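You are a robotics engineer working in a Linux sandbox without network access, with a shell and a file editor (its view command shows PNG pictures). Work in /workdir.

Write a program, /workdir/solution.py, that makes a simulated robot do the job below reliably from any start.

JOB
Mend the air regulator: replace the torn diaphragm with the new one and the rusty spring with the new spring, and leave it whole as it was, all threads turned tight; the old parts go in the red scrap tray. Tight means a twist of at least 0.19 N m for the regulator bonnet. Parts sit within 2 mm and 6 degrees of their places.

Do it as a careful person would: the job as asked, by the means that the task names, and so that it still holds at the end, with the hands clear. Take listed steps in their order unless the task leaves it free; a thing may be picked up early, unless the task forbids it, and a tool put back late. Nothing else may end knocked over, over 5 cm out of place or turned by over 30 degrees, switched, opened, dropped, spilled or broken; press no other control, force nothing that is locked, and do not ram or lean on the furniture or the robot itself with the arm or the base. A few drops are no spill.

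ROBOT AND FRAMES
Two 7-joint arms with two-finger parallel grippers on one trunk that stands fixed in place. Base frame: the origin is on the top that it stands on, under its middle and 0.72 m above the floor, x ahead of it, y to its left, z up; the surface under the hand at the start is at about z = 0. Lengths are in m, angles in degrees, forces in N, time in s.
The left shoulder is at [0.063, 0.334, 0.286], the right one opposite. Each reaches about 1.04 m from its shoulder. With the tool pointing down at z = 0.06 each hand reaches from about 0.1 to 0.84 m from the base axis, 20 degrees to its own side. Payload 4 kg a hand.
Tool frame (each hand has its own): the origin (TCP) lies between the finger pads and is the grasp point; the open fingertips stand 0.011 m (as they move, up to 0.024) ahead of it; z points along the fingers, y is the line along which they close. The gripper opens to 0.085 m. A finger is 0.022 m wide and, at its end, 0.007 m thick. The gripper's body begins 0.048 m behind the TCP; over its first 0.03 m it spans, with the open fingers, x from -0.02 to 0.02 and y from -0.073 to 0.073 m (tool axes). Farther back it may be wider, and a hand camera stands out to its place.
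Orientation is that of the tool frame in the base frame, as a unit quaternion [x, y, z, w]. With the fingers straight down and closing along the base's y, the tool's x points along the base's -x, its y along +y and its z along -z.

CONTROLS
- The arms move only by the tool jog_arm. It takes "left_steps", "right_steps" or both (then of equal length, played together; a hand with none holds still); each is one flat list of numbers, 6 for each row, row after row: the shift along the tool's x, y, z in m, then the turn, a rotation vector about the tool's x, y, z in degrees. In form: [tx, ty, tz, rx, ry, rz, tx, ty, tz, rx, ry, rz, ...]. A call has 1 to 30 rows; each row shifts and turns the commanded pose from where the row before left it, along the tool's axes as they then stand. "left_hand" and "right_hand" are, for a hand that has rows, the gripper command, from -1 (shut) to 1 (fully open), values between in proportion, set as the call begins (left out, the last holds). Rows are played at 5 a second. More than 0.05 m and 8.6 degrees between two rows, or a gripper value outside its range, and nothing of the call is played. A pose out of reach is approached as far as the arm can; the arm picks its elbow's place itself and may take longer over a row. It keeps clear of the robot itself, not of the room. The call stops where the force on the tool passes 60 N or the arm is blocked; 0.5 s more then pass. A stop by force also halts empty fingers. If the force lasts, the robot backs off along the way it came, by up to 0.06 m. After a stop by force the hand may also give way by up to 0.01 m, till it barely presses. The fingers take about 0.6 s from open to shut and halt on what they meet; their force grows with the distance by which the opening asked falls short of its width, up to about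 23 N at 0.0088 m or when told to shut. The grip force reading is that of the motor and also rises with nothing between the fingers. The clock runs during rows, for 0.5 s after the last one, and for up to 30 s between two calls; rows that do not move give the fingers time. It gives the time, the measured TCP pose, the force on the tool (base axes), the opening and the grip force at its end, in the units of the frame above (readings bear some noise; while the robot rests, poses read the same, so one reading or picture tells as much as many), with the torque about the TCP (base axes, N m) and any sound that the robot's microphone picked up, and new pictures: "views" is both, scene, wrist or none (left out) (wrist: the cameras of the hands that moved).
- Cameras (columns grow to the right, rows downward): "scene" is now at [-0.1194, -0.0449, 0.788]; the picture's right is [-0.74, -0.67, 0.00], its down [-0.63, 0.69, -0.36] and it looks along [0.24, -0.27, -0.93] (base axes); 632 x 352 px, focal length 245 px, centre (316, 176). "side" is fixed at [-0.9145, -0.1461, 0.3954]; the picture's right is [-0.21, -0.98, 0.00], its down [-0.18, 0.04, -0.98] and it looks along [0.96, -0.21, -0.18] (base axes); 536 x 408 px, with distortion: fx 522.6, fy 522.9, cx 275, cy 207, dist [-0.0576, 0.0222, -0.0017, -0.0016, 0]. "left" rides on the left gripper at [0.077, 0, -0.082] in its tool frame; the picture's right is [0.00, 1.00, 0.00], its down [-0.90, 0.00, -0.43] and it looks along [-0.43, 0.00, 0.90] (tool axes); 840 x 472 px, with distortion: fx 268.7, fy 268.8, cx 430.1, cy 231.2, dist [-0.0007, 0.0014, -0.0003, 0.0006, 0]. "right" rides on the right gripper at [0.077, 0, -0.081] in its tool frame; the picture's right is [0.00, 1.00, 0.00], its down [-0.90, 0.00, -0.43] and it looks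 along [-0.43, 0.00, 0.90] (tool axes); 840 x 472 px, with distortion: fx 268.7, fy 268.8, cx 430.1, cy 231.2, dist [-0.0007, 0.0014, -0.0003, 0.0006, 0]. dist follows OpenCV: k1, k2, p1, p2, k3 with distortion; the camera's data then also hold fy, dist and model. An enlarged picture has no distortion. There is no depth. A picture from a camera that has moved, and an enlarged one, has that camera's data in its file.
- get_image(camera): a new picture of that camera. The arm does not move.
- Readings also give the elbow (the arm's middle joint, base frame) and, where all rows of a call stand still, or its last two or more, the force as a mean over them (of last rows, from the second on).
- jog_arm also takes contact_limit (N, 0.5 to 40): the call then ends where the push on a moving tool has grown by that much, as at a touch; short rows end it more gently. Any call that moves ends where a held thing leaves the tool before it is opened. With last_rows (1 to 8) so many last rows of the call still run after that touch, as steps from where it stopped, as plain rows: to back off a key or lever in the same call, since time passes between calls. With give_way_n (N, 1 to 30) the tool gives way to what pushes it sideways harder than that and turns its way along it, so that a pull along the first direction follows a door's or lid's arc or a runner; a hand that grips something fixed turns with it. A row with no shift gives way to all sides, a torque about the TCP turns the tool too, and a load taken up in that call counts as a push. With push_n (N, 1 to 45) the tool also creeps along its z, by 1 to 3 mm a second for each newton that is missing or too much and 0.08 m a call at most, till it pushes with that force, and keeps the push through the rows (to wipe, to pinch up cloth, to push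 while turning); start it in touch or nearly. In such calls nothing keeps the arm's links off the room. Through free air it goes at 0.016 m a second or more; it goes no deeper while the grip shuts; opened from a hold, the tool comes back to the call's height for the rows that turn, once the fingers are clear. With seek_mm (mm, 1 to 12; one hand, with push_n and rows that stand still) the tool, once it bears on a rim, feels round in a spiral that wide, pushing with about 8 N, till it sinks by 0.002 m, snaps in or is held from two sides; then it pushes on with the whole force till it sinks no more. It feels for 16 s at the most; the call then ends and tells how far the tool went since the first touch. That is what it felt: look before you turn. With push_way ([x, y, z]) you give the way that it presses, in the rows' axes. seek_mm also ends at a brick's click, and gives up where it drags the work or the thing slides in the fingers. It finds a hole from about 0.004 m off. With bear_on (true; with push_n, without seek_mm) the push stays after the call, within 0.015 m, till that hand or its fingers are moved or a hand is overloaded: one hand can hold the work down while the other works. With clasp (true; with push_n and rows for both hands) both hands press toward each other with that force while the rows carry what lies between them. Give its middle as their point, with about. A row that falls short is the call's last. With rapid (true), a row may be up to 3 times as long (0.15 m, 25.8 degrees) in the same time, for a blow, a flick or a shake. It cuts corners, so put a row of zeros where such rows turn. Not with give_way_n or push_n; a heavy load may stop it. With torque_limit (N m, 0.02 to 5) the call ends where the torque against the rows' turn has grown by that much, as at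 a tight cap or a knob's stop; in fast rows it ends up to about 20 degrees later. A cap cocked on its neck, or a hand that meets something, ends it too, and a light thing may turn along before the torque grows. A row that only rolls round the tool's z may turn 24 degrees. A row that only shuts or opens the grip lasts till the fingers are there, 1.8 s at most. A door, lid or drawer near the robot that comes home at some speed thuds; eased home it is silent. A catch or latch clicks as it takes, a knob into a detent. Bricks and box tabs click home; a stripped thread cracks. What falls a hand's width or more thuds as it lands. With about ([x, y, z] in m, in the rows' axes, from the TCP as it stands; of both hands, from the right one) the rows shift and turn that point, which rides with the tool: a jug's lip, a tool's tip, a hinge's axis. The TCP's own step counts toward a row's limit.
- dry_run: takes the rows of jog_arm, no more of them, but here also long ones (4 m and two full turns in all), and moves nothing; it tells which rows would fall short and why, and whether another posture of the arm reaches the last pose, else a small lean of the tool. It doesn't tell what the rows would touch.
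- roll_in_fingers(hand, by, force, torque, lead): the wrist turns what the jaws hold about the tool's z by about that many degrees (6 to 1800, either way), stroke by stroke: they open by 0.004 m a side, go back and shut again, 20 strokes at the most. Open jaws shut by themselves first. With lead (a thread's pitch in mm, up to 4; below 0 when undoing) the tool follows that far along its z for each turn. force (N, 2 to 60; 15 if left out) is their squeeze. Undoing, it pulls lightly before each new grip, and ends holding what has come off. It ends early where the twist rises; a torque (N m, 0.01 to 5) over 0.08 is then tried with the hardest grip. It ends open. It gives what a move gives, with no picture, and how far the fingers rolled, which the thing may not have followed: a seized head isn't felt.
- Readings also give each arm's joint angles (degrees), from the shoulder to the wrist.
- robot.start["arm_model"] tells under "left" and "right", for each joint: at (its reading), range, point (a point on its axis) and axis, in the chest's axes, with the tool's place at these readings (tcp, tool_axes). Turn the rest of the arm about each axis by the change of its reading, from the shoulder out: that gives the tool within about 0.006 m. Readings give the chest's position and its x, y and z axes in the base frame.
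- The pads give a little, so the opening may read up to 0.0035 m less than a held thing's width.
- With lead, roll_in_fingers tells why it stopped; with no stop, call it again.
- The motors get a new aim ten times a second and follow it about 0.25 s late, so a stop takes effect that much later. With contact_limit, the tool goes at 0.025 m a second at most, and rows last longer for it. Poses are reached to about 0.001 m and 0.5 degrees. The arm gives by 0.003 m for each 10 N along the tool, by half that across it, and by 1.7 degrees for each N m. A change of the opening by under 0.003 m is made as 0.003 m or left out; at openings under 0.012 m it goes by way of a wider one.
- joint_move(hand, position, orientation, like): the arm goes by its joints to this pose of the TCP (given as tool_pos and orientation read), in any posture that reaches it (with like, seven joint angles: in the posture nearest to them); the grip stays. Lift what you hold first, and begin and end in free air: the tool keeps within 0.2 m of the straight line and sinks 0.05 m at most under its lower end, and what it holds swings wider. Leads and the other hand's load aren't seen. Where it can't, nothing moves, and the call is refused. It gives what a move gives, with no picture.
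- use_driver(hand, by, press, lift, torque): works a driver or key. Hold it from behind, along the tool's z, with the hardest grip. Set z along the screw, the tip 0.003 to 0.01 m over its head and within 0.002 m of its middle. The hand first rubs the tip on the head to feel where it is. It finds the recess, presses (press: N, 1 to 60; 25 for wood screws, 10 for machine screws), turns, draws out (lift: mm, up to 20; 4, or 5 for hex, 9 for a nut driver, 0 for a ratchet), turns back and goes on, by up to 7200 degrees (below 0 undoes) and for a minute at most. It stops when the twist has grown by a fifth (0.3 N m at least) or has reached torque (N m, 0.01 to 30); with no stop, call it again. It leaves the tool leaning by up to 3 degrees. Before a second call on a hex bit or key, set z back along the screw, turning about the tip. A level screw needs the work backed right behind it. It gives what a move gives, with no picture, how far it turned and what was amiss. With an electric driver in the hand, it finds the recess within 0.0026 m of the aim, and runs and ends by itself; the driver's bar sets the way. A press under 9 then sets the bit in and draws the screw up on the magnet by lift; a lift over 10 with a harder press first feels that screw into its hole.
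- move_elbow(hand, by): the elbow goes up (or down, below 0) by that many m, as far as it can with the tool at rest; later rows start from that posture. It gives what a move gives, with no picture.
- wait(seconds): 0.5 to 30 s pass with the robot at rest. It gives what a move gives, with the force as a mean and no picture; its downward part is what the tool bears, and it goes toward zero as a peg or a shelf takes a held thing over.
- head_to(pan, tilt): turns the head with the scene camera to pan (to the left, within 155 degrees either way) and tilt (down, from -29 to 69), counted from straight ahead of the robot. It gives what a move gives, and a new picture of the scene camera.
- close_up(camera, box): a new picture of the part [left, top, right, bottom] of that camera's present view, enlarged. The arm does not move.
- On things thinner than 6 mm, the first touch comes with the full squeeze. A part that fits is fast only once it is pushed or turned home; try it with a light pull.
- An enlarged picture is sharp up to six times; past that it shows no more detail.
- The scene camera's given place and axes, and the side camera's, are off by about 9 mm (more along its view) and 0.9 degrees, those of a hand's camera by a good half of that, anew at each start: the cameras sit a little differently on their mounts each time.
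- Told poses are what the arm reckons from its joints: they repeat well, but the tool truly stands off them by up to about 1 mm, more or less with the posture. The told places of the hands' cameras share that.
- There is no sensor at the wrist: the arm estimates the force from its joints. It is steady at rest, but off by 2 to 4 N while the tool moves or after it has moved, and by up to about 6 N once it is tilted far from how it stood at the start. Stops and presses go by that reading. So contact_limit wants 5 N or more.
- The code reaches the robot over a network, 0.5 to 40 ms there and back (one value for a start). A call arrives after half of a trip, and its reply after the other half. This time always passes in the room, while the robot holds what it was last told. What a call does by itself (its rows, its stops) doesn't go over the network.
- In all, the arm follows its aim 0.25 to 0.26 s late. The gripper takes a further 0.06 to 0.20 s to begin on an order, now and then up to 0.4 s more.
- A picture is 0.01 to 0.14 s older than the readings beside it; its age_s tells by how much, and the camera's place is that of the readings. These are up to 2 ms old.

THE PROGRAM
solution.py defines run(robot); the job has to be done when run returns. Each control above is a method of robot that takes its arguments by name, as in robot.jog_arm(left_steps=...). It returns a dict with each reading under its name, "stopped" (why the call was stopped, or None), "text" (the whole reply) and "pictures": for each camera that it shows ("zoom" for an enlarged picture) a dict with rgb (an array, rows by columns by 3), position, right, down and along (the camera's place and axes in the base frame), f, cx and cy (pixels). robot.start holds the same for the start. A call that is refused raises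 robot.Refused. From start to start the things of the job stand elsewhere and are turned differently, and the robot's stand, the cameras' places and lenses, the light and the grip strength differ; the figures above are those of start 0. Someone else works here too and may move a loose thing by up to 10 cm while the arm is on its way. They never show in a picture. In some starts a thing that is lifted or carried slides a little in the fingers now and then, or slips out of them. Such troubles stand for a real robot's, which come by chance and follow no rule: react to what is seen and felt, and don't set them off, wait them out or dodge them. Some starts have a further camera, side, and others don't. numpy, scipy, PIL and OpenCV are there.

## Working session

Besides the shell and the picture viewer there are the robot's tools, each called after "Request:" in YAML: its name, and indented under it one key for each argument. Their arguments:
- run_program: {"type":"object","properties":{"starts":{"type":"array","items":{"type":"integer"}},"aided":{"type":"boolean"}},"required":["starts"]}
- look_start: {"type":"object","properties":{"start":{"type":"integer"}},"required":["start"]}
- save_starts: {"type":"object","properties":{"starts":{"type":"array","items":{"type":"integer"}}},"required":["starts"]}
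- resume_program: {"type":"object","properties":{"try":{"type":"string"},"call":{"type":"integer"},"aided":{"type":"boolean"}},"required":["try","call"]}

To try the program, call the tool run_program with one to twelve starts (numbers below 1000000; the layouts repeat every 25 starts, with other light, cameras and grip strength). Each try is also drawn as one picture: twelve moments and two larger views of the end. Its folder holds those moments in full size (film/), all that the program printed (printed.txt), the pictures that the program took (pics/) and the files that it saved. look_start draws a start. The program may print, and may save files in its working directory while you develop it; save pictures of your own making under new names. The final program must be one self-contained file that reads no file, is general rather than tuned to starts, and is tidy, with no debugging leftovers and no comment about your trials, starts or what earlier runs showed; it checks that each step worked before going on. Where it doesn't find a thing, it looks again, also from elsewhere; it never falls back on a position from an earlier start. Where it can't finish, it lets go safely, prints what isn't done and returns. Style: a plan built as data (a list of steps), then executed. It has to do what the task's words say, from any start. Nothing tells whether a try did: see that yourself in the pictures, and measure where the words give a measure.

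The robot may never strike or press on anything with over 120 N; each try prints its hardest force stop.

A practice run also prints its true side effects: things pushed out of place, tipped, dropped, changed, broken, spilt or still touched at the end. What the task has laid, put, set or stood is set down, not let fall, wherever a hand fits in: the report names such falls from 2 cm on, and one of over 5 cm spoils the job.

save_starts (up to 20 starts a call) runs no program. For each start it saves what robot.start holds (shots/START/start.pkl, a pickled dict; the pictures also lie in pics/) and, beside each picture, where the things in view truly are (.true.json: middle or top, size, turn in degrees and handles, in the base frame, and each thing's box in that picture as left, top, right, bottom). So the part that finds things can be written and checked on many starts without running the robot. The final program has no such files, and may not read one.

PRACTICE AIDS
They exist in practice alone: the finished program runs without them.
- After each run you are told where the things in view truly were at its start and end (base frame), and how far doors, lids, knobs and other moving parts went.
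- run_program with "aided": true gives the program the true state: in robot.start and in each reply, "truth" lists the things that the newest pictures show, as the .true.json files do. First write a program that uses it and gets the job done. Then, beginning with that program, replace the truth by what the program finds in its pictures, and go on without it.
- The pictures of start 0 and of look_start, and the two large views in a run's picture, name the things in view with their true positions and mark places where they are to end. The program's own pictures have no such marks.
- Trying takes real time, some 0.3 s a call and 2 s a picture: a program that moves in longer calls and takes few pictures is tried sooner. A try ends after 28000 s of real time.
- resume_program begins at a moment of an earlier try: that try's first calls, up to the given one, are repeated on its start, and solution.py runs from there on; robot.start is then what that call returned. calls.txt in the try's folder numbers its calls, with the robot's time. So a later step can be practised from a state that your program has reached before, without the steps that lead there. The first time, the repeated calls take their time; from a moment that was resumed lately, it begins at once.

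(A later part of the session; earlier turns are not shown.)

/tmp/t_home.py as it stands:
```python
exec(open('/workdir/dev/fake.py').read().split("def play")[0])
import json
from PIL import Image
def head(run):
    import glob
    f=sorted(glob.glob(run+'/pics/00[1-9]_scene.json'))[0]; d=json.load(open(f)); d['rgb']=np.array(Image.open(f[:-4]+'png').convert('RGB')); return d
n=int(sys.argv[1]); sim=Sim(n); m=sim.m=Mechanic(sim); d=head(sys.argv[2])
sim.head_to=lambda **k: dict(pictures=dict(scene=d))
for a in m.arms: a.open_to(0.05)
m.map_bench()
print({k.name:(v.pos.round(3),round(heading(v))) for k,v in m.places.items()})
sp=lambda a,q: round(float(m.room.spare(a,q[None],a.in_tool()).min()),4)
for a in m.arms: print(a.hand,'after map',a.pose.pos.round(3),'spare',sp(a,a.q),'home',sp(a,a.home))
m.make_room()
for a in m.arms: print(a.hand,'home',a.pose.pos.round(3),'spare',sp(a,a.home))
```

```bash
cd /workdir; for s in 2064 2073 2075 2078 2080 2087 2089 2092 2049 2050 2052 2055 2056 2060 2063 2065; do echo $s; done | xargs -P2 -I{} sh -c 'echo {} $(python /tmp/t_home.py {} $(ls -d runs/06[678]_start{} | tail -1) 2>&1 | tail -4 | sed "s/after map//" | tr -s " " | tr "\n" ";")'; cp -r src /tmp/src_069; cp solution.py /tmp/final_f.py; cp solution.py dev/final_f_backup.txt
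```

```text
2064 left [ 0.543 -0.02 0.325] spare 0.0389 home 0.0389;right [ 0.383 -0.496 0.401] spare 0.0547 home 0.0547;left home [0.382 0.104 0.429] spare 0.089;right home [ 0.59 -0.091 0.409] spare 0.0698;
2073 left [ 0.536 -0.084 0.308] spare 0.0141 home 0.0141;right [ 0.41 -0.63 0.323] spare 0.0371 home 0.0371;left home [0.432 0.033 0.374] spare 0.0723;right home [ 0.574 -0.303 0.374] spare 0.0673;
2078 left [0.383 0.538 0.398] spare 0.0914 home 0.0914;right [0.452 0.084 0.353] spare 0.0718 home 0.0718;left home [0.463 0.592 0.257] spare 0.0975;right home [ 0.5 -0.173 0.447] spare 0.0548;
2075 left [ 0.457 -0.053 0.386] spare 0.0401 home 0.0401;right [ 0.413 -0.477 0.366] spare 0.0551 home 0.0551;left home [0.432 0.033 0.374] spare 0.057;right home [ 0.575 -0.303 0.374] spare 0.056;
2087 left [ 0.54 -0.064 0.286] spare 0.036 home 0.036;right [ 0.396 -0.486 0.411] spare 0.0355 home 0.0355;left home [0.383 0.04 0.354] spare 0.0759;right home [ 0.331 -0.405 0.401] spare 0.1125;
2080 left [ 0.539 -0.07 0.301] spare 0.0124 home 0.0124;right [ 0.363 -0.51 0.373] spare 0.0524 home 0.0524;left home [0.432 0.033 0.374] spare 0.0772;right home [ 0.591 -0.254 0.399] spare 0.0567;
2089 left [ 0.453 -0.078 0.341] spare 0.0437 home 0.0437;right [ 0.362 -0.459 0.374] spare 0.0389 home 0.0389;left home [0.382 0.104 0.429] spare 0.0712;right home [ 0.59 -0.091 0.409] spare 0.0631;
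2092 left [ 0.458 -0.046 0.416] spare 0.0105 home 0.0105;right [ 0.381 -0.455 0.329] spare 0.0501 home 0.0501;left home [0.152 0.267 0.421] spare 0.0366;right home [ 0.572 -0.209 0.351] spare 0.0708;
2050 left [ 0.453 -0.079 0.37 ] spare 0.0642 home 0.0642;right [ 0.426 -0.62 0.317] spare 0.0373 home 0.0373;left home [ 0.453 -0.079 0.37 ] spare 0.0642;right home [ 0.591 -0.254 0.399] spare 0.0679;
2049 left [ 0.538 -0.075 0.308] spare 0.0111 home 0.0111;right [ 0.402 -0.415 0.373] spare 0.0517 home 0.0517;left home [0.432 0.033 0.374] spare 0.058;right home [ 0.59 -0.091 0.409] spare 0.0438;
2055 left [ 0.459 -0.013 0.409] spare 0.0369 home 0.0369;right [ 0.388 -0.595 0.316] spare 0.0371 home 0.0371;left home [0.432 0.033 0.374] spare 0.0689;right home [ 0.575 -0.303 0.374] spare 0.0671;
2052 left [ 0.542 -0.047 0.316] spare 0.0188 home 0.0188;right [ 0.408 -0.523 0.351] spare 0.0378 home 0.0378;left home [0.383 0.104 0.429] spare 0.0748;right home [ 0.59 -0.091 0.409] spare 0.0525;
2056 left [ 0.455 -0.067 0.401] spare 0.0402 home 0.0402;right [ 0.404 -0.575 0.352] spare 0.0368 home 0.0368;left home [0.23 0.149 0.35 ] spare 0.0729;right home [ 0.575 -0.303 0.374] spare 0.0651;
2060 left [ 0.453 -0.08 0.334] spare 0.0369 home 0.0369;right [ 0.448 -0.487 0.324] spare 0.0573 home 0.0573;left home [0.432 0.033 0.374] spare 0.076;right home [ 0.591 -0.254 0.399] spare 0.0543;
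2063 left [ 0.369 -0.073 0.374] spare 0.0754 home 0.0754;right [ 0.457 -0.536 0.343] spare 0.0371 home 0.0371;left home [0.432 0.033 0.374] spare 0.0627;right home [ 0.535 -0.202 0.445] spare 0.0641;
2065 left [ 0.459 -0.014 0.384] spare 0.0377 home 0.0377;right [ 0.42 -0.466 0.337] spare 0.0551 home 0.0551;left home [0.432 0.033 0.374] spare 0.0688;right home [ 0.591 -0.255 0.399] spare 0.0511;
```

Request:
run_program:
  starts: [2074,2077,2079,2081,2082,2084,2086,2088,2091,2097,2099]

```text
start 2074: the program ran to its end; ended at 572 s after 350 calls; force stops 0; side effects: none; picture: runs/071_start2074/film.png
truly, at the start (base frame, m): new diaphragm middle [0.184, -0.47, 0.009], turned 129.0 degrees; new spring middle [0.192, -0.113, 0.017], turned 37.0 degrees; regulator bonnet middle [0.095, -0.209, 0.094], turned -45.0 degrees; scrap top [0.374, -0.401, 0.004], turned -58.0 degrees; regulator leaflet middle [0.419, -0.046, 0.133], turned -48.0 degrees; red scrap tray middle [0.374, -0.401, 0.015], turned -58.0 degrees
truly, at the end (base frame, m): new diaphragm middle [0.096, -0.209, 0.072], turned 89.0 degrees; new spring middle [0.096, -0.208, 0.084], turned 38.0 degrees; regulator bonnet middle [0.095, -0.209, 0.094], turned 143.0 degrees; torn diaphragm middle [0.351, -0.44, 0.013], turned -5.0 degrees; rusty spring middle [0.392, -0.392, 0.021], turned 25.0 degrees; scrap top [0.374, -0.402, 0.004], turned -58.0 degrees; regulator leaflet middle [0.419, -0.046, 0.133], turned -48.0 degrees
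Done: calibrate the hand cameras.
Done: map the bench.
Done: locate the regulator.
Done: locate the scrap tray.
Done: locate the new diaphragm.
Done: locate the new spring.
Done: choose where the idle arm waits.
Done: unscrew the bonnet.
Done: lay the bonnet aside.
Done: lay the spring button aside.
Done: scrap the rusty spring.
Done: scrap the torn diaphragm.
Done: fit the new diaphragm.
Done: fit the new spring.
Done: put the spring button back.
Done: put the bonnet back.
The bonnet has twice taken a twist of 0.51 N m or more.
Done: screw the bonnet tight.
Done: take the hands away.

start 2077: the program ran to its end; ended at 686 s after 376 calls; force stops 0; side effects: none; picture: runs/071_start2077/film.png
truly, at the start (base frame, m): new diaphragm middle [0.223, -0.311, 0.009], turned 133.0 degrees; new spring middle [0.129, -0.13, 0.017], turned 3.0 degrees; regulator bonnet middle [0.095, -0.209, 0.094], turned -45.0 degrees; scrap top [0.343, -0.444, 0.004], turned -54.0 degrees; regulator leaflet middle [0.425, -0.129, 0.133], turned -26.0 degrees; red scrap tray middle [0.343, -0.444, 0.015], turned -54.0 degrees
truly, at the end (base frame, m): new diaphragm middle [0.095, -0.208, 0.072], turned 112.0 degrees; new spring middle [0.095, -0.208, 0.084], turned -73.0 degrees; regulator bonnet middle [0.095, -0.209, 0.094], turned 143.0 degrees; torn diaphragm middle [0.339, -0.474, 0.013], turned -65.0 degrees; rusty spring middle [0.348, -0.417, 0.021], turned 85.0 degrees; scrap top [0.343, -0.444, 0.004], turned -54.0 degrees; regulator leaflet middle [0.425, -0.129, 0.133], turned -26.0 degrees
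Done: calibrate the hand cameras.
Done: map the bench.
Done: locate the regulator.
Done: locate the scrap tray.
Done: locate the new diaphragm.
Done: locate the new spring.
Done: choose where the idle arm waits.
Done: unscrew the bonnet.
Done: lay the bonnet aside.
Done: lay the spring button aside.
Done: scrap the rusty spring.
Done: scrap the torn diaphragm.
Done: fit the new diaphragm.
Done: fit the new spring.
Done: put the spring button back.
Done: put the bonnet back.
The bonnet has twice taken a twist of 0.42 N m or more.
Done: screw the bonnet tight.
Done: take the hands away.

start 2079: the program ran to its end; ended at 610 s after 356 calls; force stops 0; side effects: none; picture: runs/071_start2079/film.png
truly, at the start (base frame, m): new diaphragm middle [0.186, 0.06, 0.009], turned -6.0 degrees; new spring middle [0.253, 0.007, 0.017], turned -16.0 degrees; regulator bonnet middle [0.08, -0.085, 0.094], turned 90.0 degrees; scrap top [0.034, 0.148, 0.004], turned 74.0 degrees
truly, at the end (base frame, m): new diaphragm middle [0.08, -0.085, 0.072], turned -6.0 degrees; new spring middle [0.081, -0.084, 0.084], turned -27.0 degrees; regulator bonnet middle [0.08, -0.085, 0.094], turned -2.0 degrees; torn diaphragm middle [-0.003, 0.158, 0.013], turned 0.0 degrees; rusty spring middle [0.048, 0.122, 0.021], turned 50.0 degrees; scrap top [0.034, 0.148, 0.004], turned 74.0 degrees
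Done: calibrate the hand cameras.
Done: map the bench.
Done: locate the regulator.
Done: locate the scrap tray.
Done: locate the new diaphragm.
Done: locate the new spring.
Done: choose where the idle arm waits.
Done: unscrew the bonnet.
Done: lay the bonnet aside.
Done: lay the spring button aside.
Done: scrap the rusty spring.
Done: scrap the torn diaphragm.
Done: fit the new diaphragm.
Done: fit the new spring.
Done: put the spring button back.
Done: put the bonnet back.
The bonnet has twice taken a twist of 0.32 N m or more.
Done: screw the bonnet tight.
Done: take the hands away.

start 2081: the program ran to its end; ended at 789 s after 421 calls; force stops 0; side effects: none; picture: runs/071_start2081/film.png
truly, at the start (base frame, m): new diaphragm middle [0.164, -0.334, 0.009], turned 120.0 degrees; new spring middle [0.133, -0.155, 0.017], turned 180.0 degrees; regulator bonnet middle [0.095, -0.209, 0.094], turned -45.0 degrees; scrap top [0.302, -0.457, 0.004], turned -67.0 degrees; regulator leaflet middle [0.341, -0.124, 0.133], turned -52.0 degrees; red scrap tray middle [0.302, -0.457, 0.015], turned -67.0 degrees
truly, at the end (base frame, m): new diaphragm middle [0.096, -0.209, 0.072], turned 111.0 degrees; new spring middle [0.096, -0.209, 0.084], turned -83.0 degrees; spring button middle [0.096, -0.209, 0.103], turned 41.0 degrees; regulator bonnet middle [0.095, -0.209, 0.094], turned 144.0 degrees; torn diaphragm middle [0.289, -0.482, 0.013], turned -1.0 degrees; rusty spring middle [0.31, -0.43, 0.021], turned -15.0 degrees; scrap top [0.302, -0.457, 0.004], turned -67.0 degrees; regulator leaflet middle [0.341, -0.124, 0.133], turned -52.0 degrees
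Done: calibrate the hand cameras.
Done: map the bench.
Done: locate the regulator.
Done: locate the scrap tray.
Done: locate the new diaphragm.
Done: locate the new spring.
Done: choose where the idle arm waits.
Done: unscrew the bonnet.
Done: lay the bonnet aside.
Done: lay the spring button aside.
Done: scrap the rusty spring.
Done: scrap the torn diaphragm.
Done: fit the new diaphragm.
Trouble while trying to fit the new spring: the new spring slipped in the fingers.
Done: fit the new spring.
Done: put the spring button back.
Done: put the bonnet back.
The bonnet has twice taken a twist of 0.38 N m or more.
Done: screw the bonnet tight.
Done: take the hands away.

start 2082: the program ran to its end; ended at 592 s after 355 calls; force stops 0; side effects: none; picture: runs/071_start2082/film.png
truly, at the start (base frame, m): new diaphragm middle [0.197, 0.279, 0.009], turned 17.0 degrees; new spring middle [0.24, 0.125, 0.017], turned -35.0 degrees; regulator bonnet middle [0.13, 0.165, 0.094], turned 90.0 degrees; scrap top [0.209, 0.469, 0.004], turned 75.0 degrees; red scrap tray middle [0.209, 0.469, 0.015], turned 75.0 degrees
truly, at the end (base frame, m): new diaphragm middle [0.13, 0.165, 0.072], turned 7.0 degrees; new spring middle [0.13, 0.165, 0.084], turned -15.0 degrees; regulator bonnet middle [0.13, 0.165, 0.094], turned -141.0 degrees; torn diaphragm middle [0.248, 0.455, 0.013], turned 150.0 degrees; rusty spring middle [0.205, 0.446, 0.021], turned 160.0 degrees; scrap top [0.209, 0.469, 0.004], turned 75.0 degrees; red scrap tray middle [0.209, 0.469, 0.015], turned 75.0 degrees
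Done: calibrate the hand cameras.
Done: map the bench.
Done: locate the regulator.
Done: locate the scrap tray.
Done: locate the new diaphragm.
Done: locate the new spring.
Done: choose where the idle arm waits.
Done: unscrew the bonnet.
Done: lay the bonnet aside.
Done: lay the spring button aside.
Done: scrap the rusty spring.
Done: scrap the torn diaphragm.
Done: fit the new diaphragm.
Done: fit the new spring.
Done: put the spring button back.
Done: put the bonnet back.
The bonnet has twice taken a twist of 0.48 N m or more.
Done: screw the bonnet tight.
Done: take the hands away.

start 2084: the program ran to its end; ended at 642 s after 376 calls; force stops 0; side effects: none; picture: runs/071_start2084/film.png
truly, at the start (base frame, m): new diaphragm middle [0.225, -0.124, 0.009], turned 138.0 degrees; new spring middle [0.047, -0.088, 0.017], turned -168.0 degrees; regulator bonnet middle [0.08, -0.185, 0.094], turned 90.0 degrees; scrap top [0.113, 0.14, 0.004], turned 104.0 degrees
truly, at the end (base frame, m): new diaphragm middle [0.08, -0.185, 0.072], turned -173.0 degrees; new spring middle [0.08, -0.185, 0.084], turned -98.0 degrees; spring button middle [0.08, -0.185, 0.103], turned 130.0 degrees; regulator bonnet middle [0.08, -0.185, 0.094], turned -9.0 degrees; torn diaphragm middle [0.092, 0.154, 0.013], turned 50.0 degrees; rusty spring middle [0.14, 0.125, 0.021], turned 20.0 degrees; scrap top [0.113, 0.14, 0.004], turned 104.0 degrees
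Done: calibrate the hand cameras.
Done: map the bench.
Done: locate the regulator.
Done: locate the scrap tray.
Done: locate the new diaphragm.
Done: locate the new spring.
Done: choose where the idle arm waits.
Done: unscrew the bonnet.
Done: lay the bonnet aside.
Done: lay the spring button aside.
Done: scrap the rusty spring.
Done: scrap the torn diaphragm.
Done: fit the new diaphragm.
Done: fit the new spring.
Trouble while trying to put the spring button back: the fingers missed the spring button.
Done: put the spring button back.
Done: put the bonnet back.
The bonnet has twice taken a twist of 0.36 N m or more.
Done: screw the bonnet tight.
Done: take the hands away.

start 2086: the program ran to its end; ended at 601 s after 370 calls; force stops 0; side effects: none; picture: runs/071_start2086/film.png
truly, at the start (base frame, m): new diaphragm middle [0.153, -0.029, 0.009], turned 175.0 degrees; new spring middle [0.218, -0.206, 0.017], turned -24.0 degrees; regulator bonnet middle [0.13, -0.185, 0.094], turned 90.0 degrees; scrap top [0.155, 0.146, 0.004], turned 67.0 degrees
truly, at the end (base frame, m): new diaphragm middle [0.13, -0.185, 0.072], turned 143.0 degrees; new spring middle [0.13, -0.185, 0.084], turned -34.0 degrees; spring button middle [0.129, -0.186, 0.103], turned 100.0 degrees; regulator bonnet middle [0.13, -0.185, 0.094], turned -106.0 degrees; torn diaphragm middle [0.138, 0.154, 0.013], turned 70.0 degrees; rusty spring middle [0.192, 0.131, 0.021], turned 70.0 degrees; scrap top [0.155, 0.146, 0.004], turned 67.0 degrees
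Done: calibrate the hand cameras.
Done: map the bench.
Done: locate the regulator.
Done: locate the scrap tray.
Done: locate the new diaphragm.
Done: locate the new spring.
Done: choose where the idle arm waits.
Done: unscrew the bonnet.
Done: lay the bonnet aside.
Done: lay the spring button aside.
Done: scrap the rusty spring.
Done: scrap the torn diaphragm.
Trouble while trying to fit the new diaphragm: the new diaphragm is not where it was.
Done: fit the new diaphragm.
Done: fit the new spring.
Done: put the spring button back.
Done: put the bonnet back.
The bonnet has twice taken a twist of 0.30 N m or more.
Done: screw the bonnet tight.
Done: take the hands away.

start 2088: the program ran to its end; ended at 611 s after 357 calls; force stops 0; side effects: none; picture: runs/071_start2088/film.png
truly, at the start (base frame, m): new diaphragm middle [0.198, -0.334, 0.009], turned 107.0 degrees; new spring middle [0.228, -0.208, 0.017], turned 26.0 degrees; regulator bonnet middle [0.095, -0.209, 0.094], turned -45.0 degrees; scrap top [0.318, -0.389, 0.004], turned -42.0 degrees; regulator leaflet middle [0.377, -0.152, 0.133], turned -46.0 degrees; red scrap tray middle [0.318, -0.389, 0.015], turned -42.0 degrees
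truly, at the end (base frame, m): new diaphragm middle [0.095, -0.209, 0.072], turned 127.0 degrees; new spring middle [0.095, -0.209, 0.084], turned 132.0 degrees; regulator bonnet middle [0.095, -0.209, 0.094], turned 133.0 degrees; torn diaphragm middle [0.291, -0.42, 0.013], turned 5.0 degrees; rusty spring middle [0.331, -0.375, 0.021], turned 14.0 degrees; scrap top [0.318, -0.39, 0.004], turned -42.0 degrees; regulator leaflet middle [0.377, -0.152, 0.133], turned -46.0 degrees
Done: calibrate the hand cameras.
Done: map the bench.
Done: locate the regulator.
Done: locate the scrap tray.
Done: locate the new diaphragm.
Done: locate the new spring.
Done: choose where the idle arm waits.
Done: unscrew the bonnet.
Done: lay the bonnet aside.
Done: lay the spring button aside.
Done: scrap the rusty spring.
Done: scrap the torn diaphragm.
Done: fit the new diaphragm.
Done: fit the new spring.
Done: put the spring button back.
Done: put the bonnet back.
The bonnet has twice taken a twist of 0.54 N m or more.
Done: screw the bonnet tight.
Done: take the hands away.

start 2091: the program ran to its end; ended at 599 s after 359 calls; force stops 0; side effects: none; picture: runs/071_start2091/film.png
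truly, at the start (base frame, m): new diaphragm middle [0.249, 0.3, 0.009], turned 60.0 degrees; new spring middle [0.213, 0.23, 0.017], turned 134.0 degrees; regulator bonnet middle [0.13, 0.165, 0.094], turned 90.0 degrees; scrap top [0.202, 0.472, 0.004], turned 113.0 degrees; red scrap tray middle [0.202, 0.472, 0.015], turned 113.0 degrees
truly, at the end (base frame, m): new diaphragm middle [0.13, 0.165, 0.072], turned 90.0 degrees; new spring middle [0.13, 0.165, 0.084], turned 153.0 degrees; spring button middle [0.13, 0.165, 0.103], turned 20.0 degrees; regulator bonnet middle [0.13, 0.165, 0.094], turned -132.0 degrees; torn diaphragm middle [0.22, 0.478, 0.013], turned 120.0 degrees; rusty spring middle [0.192, 0.444, 0.021], turned 100.0 degrees; scrap top [0.202, 0.472, 0.004], turned 113.0 degrees; red scrap tray middle [0.202, 0.472, 0.015], turned 113.0 degrees
Done: calibrate the hand cameras.
Done: map the bench.
Done: locate the regulator.
Done: locate the scrap tray.
Done: locate the new diaphragm.
Done: locate the new spring.
Done: choose where the idle arm waits.
Done: unscrew the bonnet.
Done: lay the bonnet aside.
Done: lay the spring button aside.
Done: scrap the rusty spring.
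Done: scrap the torn diaphragm.
Done: fit the new diaphragm.
Done: fit the new spring.
Done: put the spring button back.
Done: put the bonnet back.
The bonnet has twice taken a twist of 0.33 N m or more.
Done: screw the bonnet tight.
Done: take the hands away.

start 2097: the program ran to its end; ended at 585 s after 349 calls; force stops 0; side effects: none; picture: runs/071_start2097/film.png
truly, at the start (base frame, m): new diaphragm middle [0.252, 0.005, 0.009], turned -103.0 degrees; new spring middle [0.031, -0.11, 0.017], turned 53.0 degrees; regulator bonnet middle [0.13, -0.035, 0.094], turned 90.0 degrees; scrap top [0.162, 0.161, 0.004], turned -6.0 degrees; red scrap tray middle [0.162, 0.161, 0.015], turned -6.0 degrees
truly, at the end (base frame, m): new diaphragm middle [0.13, -0.035, 0.072], turned -83.0 degrees; new spring middle [0.13, -0.036, 0.084], turned 106.0 degrees; regulator bonnet middle [0.13, -0.035, 0.094], turned -92.0 degrees; torn diaphragm middle [0.187, 0.177, 0.013], turned 60.0 degrees; rusty spring middle [0.143, 0.142, 0.021], turned 68.0 degrees; scrap top [0.162, 0.161, 0.004], turned -6.0 degrees; red scrap tray middle [0.162, 0.161, 0.015], turned -6.0 degrees
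Done: calibrate the hand cameras.
Done: map the bench.
Done: locate the regulator.
Done: locate the scrap tray.
Done: locate the new diaphragm.
Done: locate the new spring.
Done: choose where the idle arm waits.
Done: unscrew the bonnet.
Done: lay the bonnet aside.
Done: lay the spring button aside.
Done: scrap the rusty spring.
Done: scrap the torn diaphragm.
Done: fit the new diaphragm.
Done: fit the new spring.
Done: put the spring button back.
Done: put the bonnet back.
The bonnet has twice taken a twist of 0.31 N m or more.
Done: screw the bonnet tight.
Done: take the hands away.

start 2099: the program ran to its end; ended at 776 s after 387 calls; force stops 0; side effects: none; picture: runs/071_start2099/film.png
truly, at the start (base frame, m): new diaphragm middle [0.184, -0.47, 0.009], turned 129.0 degrees; new spring middle [0.192, -0.113, 0.017], turned 37.0 degrees; regulator bonnet middle [0.095, -0.209, 0.094], turned -45.0 degrees; scrap top [0.374, -0.401, 0.004], turned -58.0 degrees; regulator leaflet middle [0.419, -0.046, 0.133], turned -48.0 degrees; red scrap tray middle [0.374, -0.401, 0.015], turned -58.0 degrees
truly, at the end (base frame, m): new diaphragm middle [0.095, -0.209, 0.072], turned 96.0 degrees; new spring middle [0.095, -0.209, 0.084], turned -73.0 degrees; spring button middle [0.095, -0.209, 0.103], turned -45.0 degrees; regulator bonnet middle [0.095, -0.209, 0.094], turned 124.0 degrees; torn diaphragm middle [0.352, -0.438, 0.013], turned -18.0 degrees; rusty spring middle [0.393, -0.39, 0.021], turned 10.0 degrees; scrap top [0.374, -0.402, 0.004], turned -58.0 degrees; regulator leaflet middle [0.419, -0.046, 0.133], turned -48.0 degrees
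Done: calibrate the hand cameras.
Done: map the bench.
Done: locate the regulator.
Done: locate the scrap tray.
Done: locate the new diaphragm.
Done: locate the new spring.
Done: choose where the idle arm waits.
Done: unscrew the bonnet.
Done: lay the bonnet aside.
Done: lay the spring button aside.
Done: scrap the rusty spring.
Trouble while trying to scrap the torn diaphragm: the torn diaphragm slipped in the fingers.
Done: scrap the torn diaphragm.
Done: fit the new diaphragm.
Trouble while trying to fit the new spring: the fingers missed the new spring.
Done: fit the new spring.
Done: put the spring button back.
Done: put the bonnet back.
The bonnet has twice taken a twist of 0.36 N m or more.
Done: screw the bonnet tight.
Done: take the hands away.
```

```bash
cd /workdir; cmp solution.py runs/071_start2099/solution.py && echo same; grep -nE "open\(|pickle|truth|aided|20[0-9][0-9]\b|TODO|debug|trial|earlier run" solution.py | head; echo ---; grep -n "print(" solution.py; grep -nE "^import|^from" solution.py; awk 'length>140' solution.py | wc -l; grep -h "Trouble" runs/071_*/printed.txt; grep -h "twist" runs/071_*/printed.txt | grep -oE "0\.[0-9]+" | sort | tr '\n' ' '
```

```text
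same
671:def fit_edges(picture, edges, pose, spread, count=12000):
714:            rough, _ = fit_edges(picture, edges, level, spread, 12000 // len(shape.spins) + 3000)
760:    spots = picture.lift(random.choice(pixels, 12000), random.choice(rim[:, 2:], 12000))
761:    guesses = np.column_stack([spots[:, :2], random.uniform(-180, 180, 12000)])
1032:                    options.append((quality @ weights * (1 if (q == arm.q).all() else 0.9 - abs(q - arm.q).max() / 2000), arm, q, quality))
1079:        for count in range(2000):
---
1689:        print(f"The bonnet has twice taken a twist of {twist:.2f} N m or more.")
1756:            print(f"Done: {words}.")
1759:            print(f"Trouble while trying to {words}: {trouble}.")
1769:            print("Not done: " + "; ".join(words for words, *_ in PLAN[index:]) + ".")
7:from dataclasses import dataclass
8:from functools import cached_property
9:from typing import Callable, NamedTuple
11:import cv2
12:import numpy as np
13:from scipy.sparse.csgraph import dijkstra
14:from scipy.spatial import ConvexHull
15:from scipy.spatial.distance import cdist
16:from scipy.spatial.transform import Rotation
2
Trouble while trying to fit the new spring: the new spring slipped in the fingers.
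Trouble while trying to put the spring button back: the fingers missed the spring button.
Trouble while trying to fit the new diaphragm: the new diaphragm is not where it was.
Trouble while trying to scrap the torn diaphragm: the torn diaphragm slipped in the fingers.
Trouble while trying to fit the new spring: the fingers missed the new spring.
0.30 0.31 0.32 0.33 0.36 0.36 0.38 0.42 0.48 0.51 0.54 
```

View /workdir/runs/071_start2099/film.png

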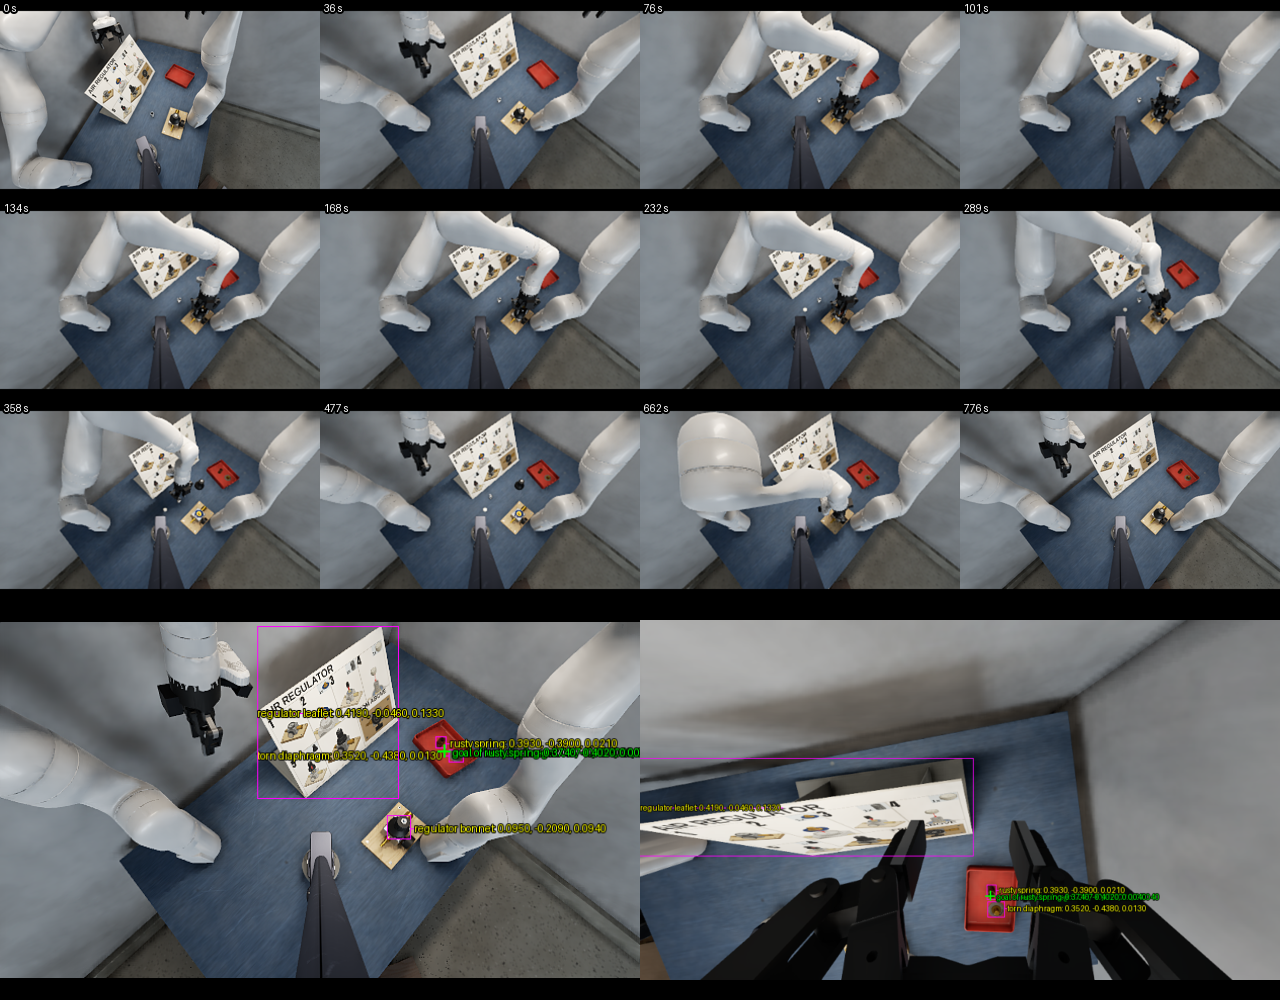

